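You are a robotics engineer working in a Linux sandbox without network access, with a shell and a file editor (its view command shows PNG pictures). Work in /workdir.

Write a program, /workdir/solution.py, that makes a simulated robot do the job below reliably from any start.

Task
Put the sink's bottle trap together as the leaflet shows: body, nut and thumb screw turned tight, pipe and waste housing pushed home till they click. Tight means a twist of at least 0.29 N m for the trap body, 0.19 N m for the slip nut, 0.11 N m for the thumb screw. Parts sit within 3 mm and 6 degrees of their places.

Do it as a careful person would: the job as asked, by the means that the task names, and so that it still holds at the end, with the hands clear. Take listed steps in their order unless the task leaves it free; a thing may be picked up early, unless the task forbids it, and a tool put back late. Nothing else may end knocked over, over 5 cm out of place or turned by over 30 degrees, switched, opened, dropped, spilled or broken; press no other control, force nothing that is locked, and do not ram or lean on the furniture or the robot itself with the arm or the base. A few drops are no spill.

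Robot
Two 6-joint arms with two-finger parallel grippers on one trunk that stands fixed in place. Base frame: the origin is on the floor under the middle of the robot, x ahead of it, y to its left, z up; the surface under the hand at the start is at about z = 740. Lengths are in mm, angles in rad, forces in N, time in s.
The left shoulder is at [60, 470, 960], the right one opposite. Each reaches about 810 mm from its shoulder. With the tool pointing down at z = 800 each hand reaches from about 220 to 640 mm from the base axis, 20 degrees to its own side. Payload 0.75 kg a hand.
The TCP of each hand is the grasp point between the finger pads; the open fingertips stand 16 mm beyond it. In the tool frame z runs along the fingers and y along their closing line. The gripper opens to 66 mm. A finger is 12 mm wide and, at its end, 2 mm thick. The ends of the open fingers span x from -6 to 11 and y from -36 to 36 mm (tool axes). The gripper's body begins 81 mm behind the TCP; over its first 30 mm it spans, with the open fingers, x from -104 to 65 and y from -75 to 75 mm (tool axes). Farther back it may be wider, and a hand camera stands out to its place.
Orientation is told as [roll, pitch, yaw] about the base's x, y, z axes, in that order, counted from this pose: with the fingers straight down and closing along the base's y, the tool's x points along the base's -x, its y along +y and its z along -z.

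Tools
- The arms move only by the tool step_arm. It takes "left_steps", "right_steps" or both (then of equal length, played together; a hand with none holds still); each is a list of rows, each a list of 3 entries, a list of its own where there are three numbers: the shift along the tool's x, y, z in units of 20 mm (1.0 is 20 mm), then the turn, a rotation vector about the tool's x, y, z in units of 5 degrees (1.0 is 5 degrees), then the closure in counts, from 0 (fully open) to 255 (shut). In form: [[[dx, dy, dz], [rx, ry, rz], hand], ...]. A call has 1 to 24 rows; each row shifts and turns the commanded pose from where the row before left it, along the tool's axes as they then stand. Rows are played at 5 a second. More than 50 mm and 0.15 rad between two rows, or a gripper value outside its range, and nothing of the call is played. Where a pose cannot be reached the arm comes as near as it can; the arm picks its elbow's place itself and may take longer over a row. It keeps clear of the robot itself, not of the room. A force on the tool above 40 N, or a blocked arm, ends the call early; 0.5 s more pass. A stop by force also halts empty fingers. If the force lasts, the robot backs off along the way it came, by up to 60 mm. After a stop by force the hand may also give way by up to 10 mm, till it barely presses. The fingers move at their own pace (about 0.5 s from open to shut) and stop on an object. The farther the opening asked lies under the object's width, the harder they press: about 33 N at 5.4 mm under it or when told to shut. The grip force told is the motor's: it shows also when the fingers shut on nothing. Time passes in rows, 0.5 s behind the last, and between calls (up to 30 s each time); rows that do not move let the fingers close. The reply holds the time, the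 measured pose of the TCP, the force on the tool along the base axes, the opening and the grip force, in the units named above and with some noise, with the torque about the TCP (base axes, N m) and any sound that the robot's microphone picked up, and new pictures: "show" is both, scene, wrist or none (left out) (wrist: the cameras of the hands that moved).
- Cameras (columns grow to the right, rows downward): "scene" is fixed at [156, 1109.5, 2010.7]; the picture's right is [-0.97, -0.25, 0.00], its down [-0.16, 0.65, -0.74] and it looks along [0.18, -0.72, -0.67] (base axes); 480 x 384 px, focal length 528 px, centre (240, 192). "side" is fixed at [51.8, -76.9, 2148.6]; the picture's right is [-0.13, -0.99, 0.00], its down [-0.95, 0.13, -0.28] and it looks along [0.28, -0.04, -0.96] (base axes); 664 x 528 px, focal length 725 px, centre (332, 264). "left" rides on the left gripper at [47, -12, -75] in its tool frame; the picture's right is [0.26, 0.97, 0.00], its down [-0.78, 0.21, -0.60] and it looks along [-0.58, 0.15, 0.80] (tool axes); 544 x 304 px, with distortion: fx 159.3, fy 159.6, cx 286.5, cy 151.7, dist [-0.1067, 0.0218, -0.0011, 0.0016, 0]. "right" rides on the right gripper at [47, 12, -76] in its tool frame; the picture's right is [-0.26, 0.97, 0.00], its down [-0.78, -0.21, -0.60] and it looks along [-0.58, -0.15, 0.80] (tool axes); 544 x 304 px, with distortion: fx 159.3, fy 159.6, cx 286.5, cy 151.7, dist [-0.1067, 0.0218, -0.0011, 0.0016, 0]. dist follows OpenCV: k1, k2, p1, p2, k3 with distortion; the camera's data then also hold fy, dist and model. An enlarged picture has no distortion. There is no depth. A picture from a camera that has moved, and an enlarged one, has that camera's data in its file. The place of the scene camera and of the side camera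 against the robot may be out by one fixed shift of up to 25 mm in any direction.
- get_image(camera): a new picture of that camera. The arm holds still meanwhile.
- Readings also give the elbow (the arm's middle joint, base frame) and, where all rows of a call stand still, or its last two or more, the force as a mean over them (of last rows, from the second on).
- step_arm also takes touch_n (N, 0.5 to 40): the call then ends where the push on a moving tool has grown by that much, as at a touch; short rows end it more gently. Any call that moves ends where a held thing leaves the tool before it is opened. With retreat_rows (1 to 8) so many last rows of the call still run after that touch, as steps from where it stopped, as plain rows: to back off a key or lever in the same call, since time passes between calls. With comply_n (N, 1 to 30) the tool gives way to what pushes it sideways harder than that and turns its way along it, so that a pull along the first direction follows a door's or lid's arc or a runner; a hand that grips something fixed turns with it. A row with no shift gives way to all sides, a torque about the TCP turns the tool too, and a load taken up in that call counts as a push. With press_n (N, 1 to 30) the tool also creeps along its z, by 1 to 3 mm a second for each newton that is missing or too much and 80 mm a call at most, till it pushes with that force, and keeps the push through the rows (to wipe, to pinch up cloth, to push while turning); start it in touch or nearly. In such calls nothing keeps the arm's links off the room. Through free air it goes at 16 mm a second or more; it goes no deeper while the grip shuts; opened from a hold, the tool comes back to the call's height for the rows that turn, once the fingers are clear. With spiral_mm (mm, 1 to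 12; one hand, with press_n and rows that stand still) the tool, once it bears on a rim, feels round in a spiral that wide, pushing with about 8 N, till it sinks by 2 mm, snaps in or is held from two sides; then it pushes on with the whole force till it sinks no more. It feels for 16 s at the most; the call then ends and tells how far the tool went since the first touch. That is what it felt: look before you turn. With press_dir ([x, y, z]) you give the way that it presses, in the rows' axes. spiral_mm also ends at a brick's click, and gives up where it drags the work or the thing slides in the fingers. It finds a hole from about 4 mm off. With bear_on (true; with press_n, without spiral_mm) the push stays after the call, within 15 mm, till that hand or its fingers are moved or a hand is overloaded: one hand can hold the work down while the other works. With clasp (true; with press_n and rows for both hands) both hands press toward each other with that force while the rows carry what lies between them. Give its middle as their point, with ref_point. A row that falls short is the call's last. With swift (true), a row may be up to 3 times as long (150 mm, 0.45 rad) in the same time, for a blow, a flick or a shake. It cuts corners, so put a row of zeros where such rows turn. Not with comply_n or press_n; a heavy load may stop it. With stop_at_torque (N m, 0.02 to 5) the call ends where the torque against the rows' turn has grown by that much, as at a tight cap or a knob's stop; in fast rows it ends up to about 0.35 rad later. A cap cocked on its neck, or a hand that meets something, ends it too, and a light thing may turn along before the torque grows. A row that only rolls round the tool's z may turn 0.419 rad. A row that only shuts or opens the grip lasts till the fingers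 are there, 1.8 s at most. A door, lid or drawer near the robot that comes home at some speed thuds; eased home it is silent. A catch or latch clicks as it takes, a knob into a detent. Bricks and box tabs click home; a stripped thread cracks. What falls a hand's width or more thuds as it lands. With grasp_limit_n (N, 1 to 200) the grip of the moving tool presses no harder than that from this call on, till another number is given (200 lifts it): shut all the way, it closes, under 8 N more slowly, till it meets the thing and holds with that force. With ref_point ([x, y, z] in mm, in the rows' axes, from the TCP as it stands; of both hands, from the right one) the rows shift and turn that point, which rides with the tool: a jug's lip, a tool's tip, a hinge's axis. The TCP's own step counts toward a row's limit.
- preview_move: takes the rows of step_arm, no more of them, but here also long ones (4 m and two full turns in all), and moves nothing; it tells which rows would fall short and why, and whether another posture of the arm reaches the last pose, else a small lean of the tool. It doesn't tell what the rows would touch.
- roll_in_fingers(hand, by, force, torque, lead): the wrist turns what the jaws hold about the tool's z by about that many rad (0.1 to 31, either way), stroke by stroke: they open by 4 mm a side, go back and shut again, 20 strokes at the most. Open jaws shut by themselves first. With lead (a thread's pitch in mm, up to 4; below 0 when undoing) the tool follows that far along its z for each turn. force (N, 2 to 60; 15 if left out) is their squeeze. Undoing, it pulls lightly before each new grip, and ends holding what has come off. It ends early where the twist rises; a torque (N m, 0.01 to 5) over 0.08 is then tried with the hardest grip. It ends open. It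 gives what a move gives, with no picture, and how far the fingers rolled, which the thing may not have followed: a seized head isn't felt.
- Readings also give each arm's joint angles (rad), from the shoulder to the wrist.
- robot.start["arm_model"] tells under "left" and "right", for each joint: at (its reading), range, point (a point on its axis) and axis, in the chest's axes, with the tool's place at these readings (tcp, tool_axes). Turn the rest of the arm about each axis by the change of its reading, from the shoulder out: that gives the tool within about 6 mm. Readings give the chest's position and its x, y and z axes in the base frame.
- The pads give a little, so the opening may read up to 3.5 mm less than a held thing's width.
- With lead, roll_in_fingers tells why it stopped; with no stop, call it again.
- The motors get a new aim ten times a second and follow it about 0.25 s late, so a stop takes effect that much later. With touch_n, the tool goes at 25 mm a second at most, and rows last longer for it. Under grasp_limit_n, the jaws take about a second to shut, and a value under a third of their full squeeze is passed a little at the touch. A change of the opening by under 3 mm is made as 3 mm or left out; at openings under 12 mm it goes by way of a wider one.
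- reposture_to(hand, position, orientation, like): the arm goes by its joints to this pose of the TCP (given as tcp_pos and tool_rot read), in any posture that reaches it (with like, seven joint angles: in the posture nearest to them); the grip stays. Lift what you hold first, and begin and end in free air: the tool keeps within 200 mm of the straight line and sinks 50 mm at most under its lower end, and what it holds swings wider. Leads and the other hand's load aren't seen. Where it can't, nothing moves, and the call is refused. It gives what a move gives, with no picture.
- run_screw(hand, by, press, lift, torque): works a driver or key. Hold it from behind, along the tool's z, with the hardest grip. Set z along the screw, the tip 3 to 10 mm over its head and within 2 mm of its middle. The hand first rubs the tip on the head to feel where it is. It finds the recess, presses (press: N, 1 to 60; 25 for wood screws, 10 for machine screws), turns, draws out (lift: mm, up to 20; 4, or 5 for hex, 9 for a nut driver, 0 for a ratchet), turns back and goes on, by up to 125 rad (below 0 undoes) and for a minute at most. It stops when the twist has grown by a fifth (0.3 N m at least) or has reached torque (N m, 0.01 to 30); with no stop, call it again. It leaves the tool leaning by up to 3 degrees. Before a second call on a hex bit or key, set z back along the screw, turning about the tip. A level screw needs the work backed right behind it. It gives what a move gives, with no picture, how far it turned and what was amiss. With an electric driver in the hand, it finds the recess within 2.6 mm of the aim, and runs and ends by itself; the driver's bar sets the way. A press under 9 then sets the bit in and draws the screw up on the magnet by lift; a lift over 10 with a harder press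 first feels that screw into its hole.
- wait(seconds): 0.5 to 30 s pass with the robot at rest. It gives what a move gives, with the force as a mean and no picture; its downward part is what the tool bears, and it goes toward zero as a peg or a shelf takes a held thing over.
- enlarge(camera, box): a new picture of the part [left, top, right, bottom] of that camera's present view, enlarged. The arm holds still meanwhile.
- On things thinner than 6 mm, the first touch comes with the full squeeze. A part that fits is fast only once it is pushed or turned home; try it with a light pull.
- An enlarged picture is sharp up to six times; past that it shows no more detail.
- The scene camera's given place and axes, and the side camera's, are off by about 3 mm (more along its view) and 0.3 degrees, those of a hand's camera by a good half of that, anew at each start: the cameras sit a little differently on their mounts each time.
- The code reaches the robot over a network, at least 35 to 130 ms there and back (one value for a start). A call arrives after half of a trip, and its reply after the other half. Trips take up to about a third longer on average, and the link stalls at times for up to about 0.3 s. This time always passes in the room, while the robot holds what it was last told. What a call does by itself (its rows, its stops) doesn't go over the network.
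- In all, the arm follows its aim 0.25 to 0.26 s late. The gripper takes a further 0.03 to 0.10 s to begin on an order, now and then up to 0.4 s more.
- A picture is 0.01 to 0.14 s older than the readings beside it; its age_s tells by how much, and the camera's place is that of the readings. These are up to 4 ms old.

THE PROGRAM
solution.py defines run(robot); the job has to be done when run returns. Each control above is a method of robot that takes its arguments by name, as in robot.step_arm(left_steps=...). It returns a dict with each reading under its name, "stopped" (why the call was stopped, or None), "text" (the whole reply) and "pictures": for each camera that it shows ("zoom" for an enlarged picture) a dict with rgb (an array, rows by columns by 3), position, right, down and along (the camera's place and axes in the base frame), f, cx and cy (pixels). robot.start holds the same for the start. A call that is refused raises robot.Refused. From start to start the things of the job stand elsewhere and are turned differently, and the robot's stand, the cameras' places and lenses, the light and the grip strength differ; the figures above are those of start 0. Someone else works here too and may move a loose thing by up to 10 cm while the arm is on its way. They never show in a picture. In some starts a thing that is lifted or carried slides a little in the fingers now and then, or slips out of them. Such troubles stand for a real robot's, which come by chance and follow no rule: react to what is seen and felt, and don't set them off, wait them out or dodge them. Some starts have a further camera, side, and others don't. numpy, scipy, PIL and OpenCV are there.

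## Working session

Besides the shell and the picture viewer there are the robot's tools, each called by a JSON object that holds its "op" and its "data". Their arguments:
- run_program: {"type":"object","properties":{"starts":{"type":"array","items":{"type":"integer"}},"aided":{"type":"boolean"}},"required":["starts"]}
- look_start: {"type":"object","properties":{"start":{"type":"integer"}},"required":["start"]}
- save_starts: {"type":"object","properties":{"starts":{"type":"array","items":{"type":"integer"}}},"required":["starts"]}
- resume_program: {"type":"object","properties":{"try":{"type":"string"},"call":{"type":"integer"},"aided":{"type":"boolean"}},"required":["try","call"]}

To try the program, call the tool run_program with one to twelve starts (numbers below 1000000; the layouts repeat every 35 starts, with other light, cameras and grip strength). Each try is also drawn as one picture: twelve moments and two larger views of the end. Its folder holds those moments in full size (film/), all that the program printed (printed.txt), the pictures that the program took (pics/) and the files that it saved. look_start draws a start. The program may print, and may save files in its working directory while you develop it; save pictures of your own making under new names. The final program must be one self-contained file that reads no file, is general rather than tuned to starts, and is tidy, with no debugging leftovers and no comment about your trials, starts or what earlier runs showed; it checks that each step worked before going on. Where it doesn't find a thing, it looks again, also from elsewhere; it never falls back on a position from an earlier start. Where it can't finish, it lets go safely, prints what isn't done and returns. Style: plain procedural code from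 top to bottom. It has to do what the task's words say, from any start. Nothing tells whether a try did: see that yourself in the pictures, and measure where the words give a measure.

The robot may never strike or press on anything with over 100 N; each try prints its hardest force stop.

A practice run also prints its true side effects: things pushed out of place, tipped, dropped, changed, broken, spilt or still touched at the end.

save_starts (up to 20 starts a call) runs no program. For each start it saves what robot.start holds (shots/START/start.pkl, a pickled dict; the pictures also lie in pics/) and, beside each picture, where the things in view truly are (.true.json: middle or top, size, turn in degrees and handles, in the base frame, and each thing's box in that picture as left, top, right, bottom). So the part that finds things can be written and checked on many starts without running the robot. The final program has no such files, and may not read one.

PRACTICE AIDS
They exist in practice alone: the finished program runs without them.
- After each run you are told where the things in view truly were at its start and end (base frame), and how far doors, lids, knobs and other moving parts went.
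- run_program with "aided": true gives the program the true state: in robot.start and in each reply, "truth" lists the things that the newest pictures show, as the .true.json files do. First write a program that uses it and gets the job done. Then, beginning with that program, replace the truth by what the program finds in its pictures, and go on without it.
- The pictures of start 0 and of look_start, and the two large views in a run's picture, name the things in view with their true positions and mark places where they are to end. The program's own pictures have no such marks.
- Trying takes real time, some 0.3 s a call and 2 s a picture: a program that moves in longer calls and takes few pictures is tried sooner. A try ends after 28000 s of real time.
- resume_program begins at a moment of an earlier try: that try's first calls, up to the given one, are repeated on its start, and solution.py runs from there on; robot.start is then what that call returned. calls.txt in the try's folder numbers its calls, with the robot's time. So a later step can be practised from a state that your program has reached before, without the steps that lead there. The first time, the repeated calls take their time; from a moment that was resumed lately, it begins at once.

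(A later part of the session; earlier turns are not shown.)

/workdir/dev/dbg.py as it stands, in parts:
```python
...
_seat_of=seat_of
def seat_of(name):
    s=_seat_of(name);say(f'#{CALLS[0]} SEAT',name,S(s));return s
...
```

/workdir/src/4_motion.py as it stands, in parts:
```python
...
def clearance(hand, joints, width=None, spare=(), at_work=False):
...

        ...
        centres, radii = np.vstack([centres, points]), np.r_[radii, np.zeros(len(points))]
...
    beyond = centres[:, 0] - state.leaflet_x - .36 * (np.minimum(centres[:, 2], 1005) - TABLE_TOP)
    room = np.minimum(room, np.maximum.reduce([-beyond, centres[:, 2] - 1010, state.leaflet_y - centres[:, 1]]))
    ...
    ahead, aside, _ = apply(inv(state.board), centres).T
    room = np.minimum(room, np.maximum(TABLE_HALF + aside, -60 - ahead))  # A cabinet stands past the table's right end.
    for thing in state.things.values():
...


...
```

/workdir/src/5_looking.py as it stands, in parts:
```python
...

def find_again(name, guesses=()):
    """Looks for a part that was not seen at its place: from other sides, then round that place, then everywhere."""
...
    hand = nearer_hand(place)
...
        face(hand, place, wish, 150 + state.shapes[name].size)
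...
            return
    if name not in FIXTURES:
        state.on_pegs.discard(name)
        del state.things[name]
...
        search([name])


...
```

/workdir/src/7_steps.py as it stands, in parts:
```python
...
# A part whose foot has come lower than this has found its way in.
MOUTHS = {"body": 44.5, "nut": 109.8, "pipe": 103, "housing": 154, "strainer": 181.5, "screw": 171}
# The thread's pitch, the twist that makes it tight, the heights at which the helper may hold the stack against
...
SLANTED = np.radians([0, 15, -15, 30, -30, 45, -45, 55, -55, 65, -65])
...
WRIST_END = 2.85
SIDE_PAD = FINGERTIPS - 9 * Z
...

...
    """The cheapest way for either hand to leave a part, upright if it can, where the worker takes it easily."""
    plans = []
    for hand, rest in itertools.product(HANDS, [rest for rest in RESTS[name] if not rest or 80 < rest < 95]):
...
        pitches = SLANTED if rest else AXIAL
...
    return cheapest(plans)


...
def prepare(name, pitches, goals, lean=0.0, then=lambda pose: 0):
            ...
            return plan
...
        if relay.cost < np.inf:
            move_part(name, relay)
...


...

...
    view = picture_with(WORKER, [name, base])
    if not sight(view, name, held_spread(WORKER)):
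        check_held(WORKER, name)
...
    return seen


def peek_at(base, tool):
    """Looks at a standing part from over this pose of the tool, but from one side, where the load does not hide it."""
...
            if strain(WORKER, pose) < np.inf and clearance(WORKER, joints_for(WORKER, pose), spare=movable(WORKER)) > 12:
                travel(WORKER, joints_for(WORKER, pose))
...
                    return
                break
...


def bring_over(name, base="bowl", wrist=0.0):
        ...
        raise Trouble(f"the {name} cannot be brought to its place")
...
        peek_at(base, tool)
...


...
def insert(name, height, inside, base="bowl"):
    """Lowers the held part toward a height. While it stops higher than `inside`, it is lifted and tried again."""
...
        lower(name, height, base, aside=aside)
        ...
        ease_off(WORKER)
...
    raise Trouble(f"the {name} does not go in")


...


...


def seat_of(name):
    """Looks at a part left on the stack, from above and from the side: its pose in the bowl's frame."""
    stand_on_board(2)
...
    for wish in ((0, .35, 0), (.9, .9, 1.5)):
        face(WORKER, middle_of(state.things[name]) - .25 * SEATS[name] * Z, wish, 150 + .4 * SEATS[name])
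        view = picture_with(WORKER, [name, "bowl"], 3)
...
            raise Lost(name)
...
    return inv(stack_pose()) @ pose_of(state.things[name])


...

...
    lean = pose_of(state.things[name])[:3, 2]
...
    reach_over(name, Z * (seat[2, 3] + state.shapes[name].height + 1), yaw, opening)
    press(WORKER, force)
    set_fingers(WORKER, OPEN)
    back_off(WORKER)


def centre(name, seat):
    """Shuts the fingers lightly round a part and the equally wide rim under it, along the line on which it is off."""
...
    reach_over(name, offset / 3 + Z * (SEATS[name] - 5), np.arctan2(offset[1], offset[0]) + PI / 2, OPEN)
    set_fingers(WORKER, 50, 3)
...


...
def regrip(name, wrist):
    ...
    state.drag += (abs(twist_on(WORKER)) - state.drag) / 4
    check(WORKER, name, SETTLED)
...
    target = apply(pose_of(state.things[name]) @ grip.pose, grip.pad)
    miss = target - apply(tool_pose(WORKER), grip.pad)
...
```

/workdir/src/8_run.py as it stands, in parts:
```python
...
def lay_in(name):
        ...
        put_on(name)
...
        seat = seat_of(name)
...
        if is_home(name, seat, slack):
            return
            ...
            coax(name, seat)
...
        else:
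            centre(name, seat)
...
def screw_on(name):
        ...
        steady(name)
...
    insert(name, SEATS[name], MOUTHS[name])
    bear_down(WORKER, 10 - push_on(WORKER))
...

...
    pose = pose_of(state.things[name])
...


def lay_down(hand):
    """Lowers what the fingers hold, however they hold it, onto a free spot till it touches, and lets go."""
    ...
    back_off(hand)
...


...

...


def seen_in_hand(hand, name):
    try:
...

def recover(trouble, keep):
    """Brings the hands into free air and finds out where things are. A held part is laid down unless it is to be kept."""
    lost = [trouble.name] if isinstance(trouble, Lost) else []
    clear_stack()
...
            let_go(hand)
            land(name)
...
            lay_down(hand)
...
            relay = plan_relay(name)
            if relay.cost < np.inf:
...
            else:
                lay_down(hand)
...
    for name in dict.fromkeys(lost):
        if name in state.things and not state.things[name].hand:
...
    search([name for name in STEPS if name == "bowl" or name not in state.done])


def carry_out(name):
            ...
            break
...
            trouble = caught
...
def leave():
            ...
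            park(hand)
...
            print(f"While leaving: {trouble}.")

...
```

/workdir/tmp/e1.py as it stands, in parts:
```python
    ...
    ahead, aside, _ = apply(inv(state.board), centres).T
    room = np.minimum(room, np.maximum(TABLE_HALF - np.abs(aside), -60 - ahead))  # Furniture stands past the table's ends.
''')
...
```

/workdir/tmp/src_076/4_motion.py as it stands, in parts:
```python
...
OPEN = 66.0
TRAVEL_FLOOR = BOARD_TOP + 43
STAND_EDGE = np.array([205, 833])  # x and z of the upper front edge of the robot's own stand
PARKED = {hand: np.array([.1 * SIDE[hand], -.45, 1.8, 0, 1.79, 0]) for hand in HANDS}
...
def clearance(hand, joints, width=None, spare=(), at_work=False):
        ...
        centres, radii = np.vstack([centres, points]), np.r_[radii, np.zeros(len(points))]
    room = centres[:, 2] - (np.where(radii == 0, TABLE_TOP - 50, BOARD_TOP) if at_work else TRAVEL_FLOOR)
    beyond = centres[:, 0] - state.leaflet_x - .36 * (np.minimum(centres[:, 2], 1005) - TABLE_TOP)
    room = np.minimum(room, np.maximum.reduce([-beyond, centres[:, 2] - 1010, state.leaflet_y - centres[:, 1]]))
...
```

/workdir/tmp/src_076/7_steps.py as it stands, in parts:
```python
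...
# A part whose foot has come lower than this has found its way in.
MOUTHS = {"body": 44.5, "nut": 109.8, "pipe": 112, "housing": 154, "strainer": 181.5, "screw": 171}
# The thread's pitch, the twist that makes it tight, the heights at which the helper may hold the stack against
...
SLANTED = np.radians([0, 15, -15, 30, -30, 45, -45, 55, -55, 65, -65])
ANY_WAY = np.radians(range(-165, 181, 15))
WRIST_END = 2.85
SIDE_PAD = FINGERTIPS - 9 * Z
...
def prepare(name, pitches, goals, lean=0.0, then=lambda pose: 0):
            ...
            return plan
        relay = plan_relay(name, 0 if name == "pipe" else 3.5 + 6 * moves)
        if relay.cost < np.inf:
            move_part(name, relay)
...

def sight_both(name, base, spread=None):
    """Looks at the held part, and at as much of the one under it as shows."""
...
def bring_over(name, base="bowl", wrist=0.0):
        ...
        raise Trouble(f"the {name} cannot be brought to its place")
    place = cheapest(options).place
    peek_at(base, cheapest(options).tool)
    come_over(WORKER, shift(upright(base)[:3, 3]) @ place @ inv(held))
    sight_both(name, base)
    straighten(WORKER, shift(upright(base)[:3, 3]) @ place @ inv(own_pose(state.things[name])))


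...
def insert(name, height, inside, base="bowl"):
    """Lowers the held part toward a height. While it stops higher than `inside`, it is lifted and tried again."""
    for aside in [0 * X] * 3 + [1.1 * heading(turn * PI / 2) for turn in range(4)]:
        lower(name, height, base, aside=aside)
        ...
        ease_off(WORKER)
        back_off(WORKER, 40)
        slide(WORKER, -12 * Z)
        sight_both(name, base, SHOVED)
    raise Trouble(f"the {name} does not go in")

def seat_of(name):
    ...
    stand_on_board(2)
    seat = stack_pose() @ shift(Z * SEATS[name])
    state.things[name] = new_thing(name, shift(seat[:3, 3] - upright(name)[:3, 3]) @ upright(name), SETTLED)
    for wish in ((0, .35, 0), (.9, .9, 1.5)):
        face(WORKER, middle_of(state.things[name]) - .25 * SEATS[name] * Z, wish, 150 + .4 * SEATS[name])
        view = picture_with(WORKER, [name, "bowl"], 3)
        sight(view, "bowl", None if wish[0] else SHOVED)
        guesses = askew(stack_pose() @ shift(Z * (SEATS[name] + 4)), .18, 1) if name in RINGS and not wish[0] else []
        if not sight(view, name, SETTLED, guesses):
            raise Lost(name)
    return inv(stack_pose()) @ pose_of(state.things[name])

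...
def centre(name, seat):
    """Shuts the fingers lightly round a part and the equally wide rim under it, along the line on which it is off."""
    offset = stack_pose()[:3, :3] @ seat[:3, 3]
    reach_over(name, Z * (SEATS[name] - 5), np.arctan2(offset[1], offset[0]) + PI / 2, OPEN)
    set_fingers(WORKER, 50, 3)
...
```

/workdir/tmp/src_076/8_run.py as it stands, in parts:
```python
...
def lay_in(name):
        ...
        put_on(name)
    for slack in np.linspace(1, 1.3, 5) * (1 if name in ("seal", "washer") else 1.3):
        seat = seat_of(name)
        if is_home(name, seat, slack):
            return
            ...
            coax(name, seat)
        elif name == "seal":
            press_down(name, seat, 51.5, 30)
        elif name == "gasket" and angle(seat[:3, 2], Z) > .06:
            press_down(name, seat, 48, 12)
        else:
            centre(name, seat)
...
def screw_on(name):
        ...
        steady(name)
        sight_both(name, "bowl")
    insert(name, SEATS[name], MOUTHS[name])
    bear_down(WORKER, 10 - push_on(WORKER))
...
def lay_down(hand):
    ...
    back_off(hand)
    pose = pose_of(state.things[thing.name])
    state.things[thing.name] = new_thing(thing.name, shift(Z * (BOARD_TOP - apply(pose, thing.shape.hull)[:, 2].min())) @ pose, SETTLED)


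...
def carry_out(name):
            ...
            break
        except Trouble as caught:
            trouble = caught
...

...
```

```bash
cd /workdir && cat > tmp/e2.py <<'E'
import sys;sys.path.insert(0,'dev')
from ed import *
sub('4_','''np.maximum(TABLE_HALF - np.abs(aside), -60 - ahead))  # Furniture stands past the table's ends.''','''np.maximum(TABLE_HALF + aside, -60 - ahead))  # A cabinet stands past the table's right end.''')
sub('4_','''TRAVEL_FLOOR = BOARD_TOP + 43
''','')
sub('4_','''    room = centres[:, 2] - (np.where(radii == 0, TABLE_TOP - 50, BOARD_TOP) if at_work else TRAVEL_FLOOR)
''','''    floor = BOARD_TOP + (43 if "bowl" in state.things else state.shapes["bowl"].height)
    room = centres[:, 2] - (np.where(radii == 0, TABLE_TOP - 50, BOARD_TOP) if at_work else floor)
''')
put('5_','find_again','''def find_again(name, guesses=()):
    """Looks for a part that was not seen at its place: from other sides, then round that place, then everywhere."""
    place, seen = middle_of(state.things[name]), 0
    hand = nearer_hand(place)
    guesses = [*guesses, *(shift(14 * heading(k * PI / 3)) @ pose_of(state.things[name]) for k in range(6))]
    for wish in VIEWS_ROUND[:3]:
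        face(hand, place, wish, 150 + state.shapes[name].size)
        seen += sight(picture_with(hand, [name], 25), name, None if seen else SETTLED, guesses)
        if seen == 2:
            return
    if name not in FIXTURES:
        state.on_pegs.discard(name)
        del state.things[name]
        pick_out(overviews(hand, [place - 60 * X, place + 60 * X]), [name], None)
        search([name])
''')
sub('7_','''ANY_WAY = np.radians(range(-165, 181, 15))
''','''ANY_WAY, EVERY_WAY = np.radians(range(-165, 181, 15)), np.radians(range(-177, 181, 3))
''')
put('7_','plan_relay','''def plan_relay(name, lying_cost=3.5, ways=ANY_WAY):
    """The cheapest way for either hand to leave a part, upright if it can, where the worker takes it easily."""
    plans = []
    for hand, rest in itertools.product(HANDS, [rest for rest in RESTS[name] if not rest or 80 < rest < 95]):
        spots = free_spots(name, lambda spot: spot_cost(hand, name, spot) + (lying_cost if rest and name != "pipe" else 0))
        pitches = SLANTED if rest else AXIAL
        plans.append(plan_move(hand, name, ways, spots, np.radians(rest), lambda pose: taking_cost(name, pose, pitches)))
    return cheapest(plans)
''')
sub('7_','''        relay = plan_relay(name, 0 if name == "pipe" else 3.5 + 6 * moves)
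''','''        relay = plan_relay(name, 3.5 + 6 * moves)
        if relay.cost == plan.cost == np.inf:
            relay = plan_relay(name, ways=EVERY_WAY)
''')
put('7_','sight_both','''def line_up(name, base="bowl"):
    """Looks at the held part and the one under it, and sets it upright on that one's axis. Tells whether both showed."""
    view = picture_with(WORKER, [name, base])
    if not sight(view, name, held_spread(WORKER)):
        check_held(WORKER, name)
    seen = sight(view, base, SHOVED)
    place = frame(upright(name)[:3, :3], apply(upright(base), Z * (state.shapes[base].height - 8)))
    straighten(WORKER, place @ inv(own_pose(state.things[name])))
    return seen
''')
put('7_','peek_at','''def peek_at(base, tool):
    """Looks at a standing part from over this pose of the tool, but from one side, where the load does not hide it."""
    for turn in (PI, PI / 2, -PI / 2, 0):
        for aside, height in itertools.product((50, 25), (HOVER, 45)):
            pose = shift(height * Z + aside * rot(Z * turn) @ unit(tool[:3, 0] * [1, 1, 0])) @ tool
            if strain(WORKER, pose) < np.inf and clearance(WORKER, joints_for(WORKER, pose), spare=movable(WORKER)) > 12:
                travel(WORKER, joints_for(WORKER, pose))
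                if sight(picture_with(WORKER, [base], 15), base, SHOVED):
                    return
                break
    raise Lost(base)
''')
sub('7_','''    peek_at(base, cheapest(options).tool)
    come_over(WORKER, shift(upright(base)[:3, 3]) @ place @ inv(held))
    sight_both(name, base)
    straighten(WORKER, shift(upright(base)[:3, 3]) @ place @ inv(own_pose(state.things[name])))
''','''    come_over(WORKER, tool)
    if not line_up(name, base):
        peek_at(base, tool)
        come_over(WORKER, shift(upright(base)[:3, 3]) @ place @ inv(own_pose(state.things[name])))
        line_up(name, base)
''')
sub('7_','''    place = cheapest(options).place
''','''    place, tool = cheapest(options).place, cheapest(options).tool
''')
sub('7_','''    for aside in [0 * X] * 3 + [1.1 * heading(turn * PI / 2) for turn in range(4)]:''','''    for aside in [0 * X] * 3 + [.9 * heading(turn * 2.4) for turn in range(6)]:''')
sub('7_','''        back_off(WORKER, 40)
        slide(WORKER, -12 * Z)
        sight_both(name, base, SHOVED)
''','''        back_off(WORKER, 45)
        slide(WORKER, -15 * Z)
        line_up(name, base)
''')
sub('7_','"pipe": 112,','"pipe": 103,')
sub('7_','''        sight(view, "bowl", None if wish[0] else SHOVED)
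        guesses = askew(stack_pose() @ shift(Z * (SEATS[name] + 4)), .18, 1) if name in RINGS and not wish[0] else []
        if not sight(view, name, SETTLED, guesses):
            raise Lost(name)
''','''        sight(view, "bowl", None if state.things["bowl"].sightings else SHOVED)
        if not sight(view, name, SETTLED, perches(name)[:16] if name in RINGS and not wish[0] else []):
            raise Lost(name)
    if not state.things["bowl"].sightings:
        raise Lost("bowl")
''')
sub('7_','''def seat_of(name):''','''def on_axis(name, height):
    """The part's pose if it stood on the stack's axis at this height."""
    return frame(upright(name)[:3, :3], apply(stack_pose(), Z * height))


def perches(name):
    """Poses in which a part may have come to rest on the stack, the likeliest first."""
    low, top = on_axis(name, SEATS[name] + 4), on_axis(name, state.shapes["bowl"].height)
    return askew(low, .18, 1) + askew(low, .33, 5) + askew(top, 0, 9) + askew(top, .1, 18) + askew(low, .4, 26)


def seat_of(name):''')
sub('7_','''    seat = stack_pose() @ shift(Z * SEATS[name])
    state.things[name] = new_thing(name, shift(seat[:3, 3] - upright(name)[:3, 3]) @ upright(name), SETTLED)
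''','''    state.things[name] = new_thing(name, on_axis(name, SEATS[name]), SETTLED)
''')
put('7_','press_down','''def press_down(name, seat, opening, force, on_high_side):
    """Presses a ring home with both fingertips: on its high and low side, or on the two sides between."""
    lean = pose_of(state.things[name])[:3, 2]
    yaw = np.arctan2(lean[1], lean[0]) + (PI / 2 if on_high_side else 0)
    reach_over(name, Z * (seat[2, 3] + state.shapes[name].height + 1), yaw, opening)
    press(WORKER, force)
    set_fingers(WORKER, OPEN)
    back_off(WORKER)
''')
sub('7_','''    offset = stack_pose()[:3, :3] @ seat[:3, 3]
    reach_over(name, Z * (SEATS[name] - 5),''','''    offset = stack_pose()[:3, :2] @ seat[:2, 3]
    reach_over(name, offset / 3 + Z * (SEATS[name] - 5),''')
sub('7_','''    check(WORKER, name, SETTLED)
    target =''','''    check(WORKER, name, SETTLED)
    if state.grip[HELPER] and state.grip[HELPER].lift:  # A stack that is held up drifts, but stays on the part's axis.
        state.things["bowl"] = new_thing("bowl", pose_of(state.things[name]) @ shift(-SEATS[name] * Z), SETTLED)
    target =''')
sub('8_','''    for slack in np.linspace(1, 1.3, 5) * (1 if name in ("seal", "washer") else 1.3):
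        seat = seat_of(name)
''','''    for attempt, slack in enumerate(np.linspace(1, 1.3, 6) * (1 if name in ("seal", "washer") else 1.3)):
        seat = seat_of(name)
        lean, other_way = angle(seat[:3, 2], Z), attempt % 2
''')
sub('8_','''        elif name == "seal":
            press_down(name, seat, 51.5, 30)
        elif name == "gasket" and angle(seat[:3, 2], Z) > .06:
            press_down(name, seat, 48, 12)
''','''        elif name == "seal" and (norm(seat[:2, 3]) < 2.5 or other_way):
            press_down(name, seat, 51.5, 30, lean < .15 or other_way and norm(seat[:2, 3]) < 1.5)
        elif name == "gasket" and lean > .06 and not other_way:
            press_down(name, seat, 48, 12, True)
''')
sub('8_','''        sight_both(name, "bowl")
''','''        line_up(name)
''')
put('8_','recover','''def recover(trouble, keep):
    """Brings the hands into free air and finds out where things are. A held part is laid down unless it is to be kept."""
    lost = [trouble.name] if isinstance(trouble, Lost) else []
    clear_stack()
    for hand in filter(held_by, HANDS):
        name = held_by(hand).name
        if is_empty(hand):
            let_go(hand)
            land(name)
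            lost.append(name)
        elif not seen_in_hand(hand, name):
            lay_down(hand)
            lost.append(name)
        elif not keep:
            relay = plan_relay(name)
            if relay.cost < np.inf:
                put_down(hand, name, relay.pose)
            else:
                lay_down(hand)
                lost.append(name)
    for name in dict.fromkeys(lost):
        if name in state.things and not state.things[name].hand:
            at_stack = name in SEATS and "bowl" in state.things and norm(foot_on(name, "bowl")[:2]) < 30
            if at_stack:
                state.things[name] = new_thing(name, on_axis(name, SEATS[name] + 3), SETTLED)
            find_again(name, perches(name) if at_stack else [])
    search([name for name in STEPS if name == "bowl" or name not in state.done])
''')
sub('8_','''    pose = pose_of(state.things[thing.name])
    state.things[thing.name] = new_thing(thing.name, shift(Z * (BOARD_TOP - apply(pose, thing.shape.hull)[:, 2].min())) @ pose, SETTLED)
''','''    land(thing.name)
''')
sub('8_','''def lay_down(hand):''','''def land(name):
    """Starts a new belief that the part has come straight down onto the board."""
    pose = pose_of(state.things[name])
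    fall = apply(pose, state.shapes[name].hull)[:, 2].min() - BOARD_TOP
    state.things[name] = new_thing(name, shift(-fall * Z) @ pose, SETTLED)


def lay_down(hand):''')
sub('8_','''def seen_in_hand(hand, name):''','''def is_empty(hand):
    pause(hand, 3)
    return state.width[hand] < (state.opening[hand] + state.grip[hand].width) / 2 - 1


def seen_in_hand(hand, name):''')
sub('8_','''        except Trouble as caught:''','''        except Exception as caught:''')
sub('8_','''        except Trouble as trouble:
            print(f"While''','''        except Exception as trouble:
            print(f"While''')
sub('8_','''    except Trouble as trouble:
        print(f"Gave''','''    except Exception as trouble:
        print(f"Gave''')
E
python tmp/e2.py; grep -n 'sight_both\|TRAVEL_FLOOR' src/*.py dev/dbg.py dev/dry.py; ./build.sh; cat > tmp/p15.py <<'E'
import sys;sys.path.insert(0,'dev')
from off import *
loadcp('076_start15','nut');t=time.time()
r=plan_relay('pipe',ways=EVERY_WAY);print(r.cost,getattr(r,'hand',0),time.time()-t)
E
timeout 500 python tmp/p15.py; cat dry.sh; tail -12 dev/dry.py
```

```text
inf 0 2.0022382736206055
#!/bin/bash
cd /workdir; export OMP_NUM_THREADS=1; echo "$@" | tr ' ' '\n' | timeout 560 xargs -P2 -n1 python dev/dry.py 2>&1 | sort -n -s -k1,1
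    try:
        for h in HANDS: park(h)
        for name in STEPS:
            state.heard='';STEPS[name](name)
            if name in SEATS: add_to_stack(name)
            else: p=stack_pose()[:3,3];OUT.append(f'@{p[:2]} r{reach(WORKER,p):.0f}/{reach(HELPER,p):.0f} c{site_cost(p):.1f}')
        leave();OUT.append('OK')
    except Trouble as e: OUT.append('TROUBLE '+str(e)+' '+'>'.join(f.name for f in traceback.extract_tb(sys.exc_info()[2])[1:]))
    except Exception: OUT.append(traceback.format_exc()[-500:])
    print(n,miss or '',*OUT,f'{time.time()-t0:.0f}s',flush=True)
if __name__=='__main__':
    for n in sys.argv[1:]: dry(int(n))
```

```bash
cd /workdir && wc -l src/*.py && cat tmp/p15.py
```

```text
   198 src/1_geometry.py
   227 src/2_parts.py
   209 src/3a_vision.py
   145 src/3b_finding.py
   220 src/4_motion.py
   226 src/5_looking.py
   407 src/6_handling.py
   374 src/7_steps.py
   256 src/8_run.py
  2262 total
import sys;sys.path.insert(0,'dev')
from off import *
loadcp('076_start15','nut');t=time.time()
r=plan_relay('pipe',ways=EVERY_WAY);print(r.cost,getattr(r,'hand',0),time.time()-t)
```

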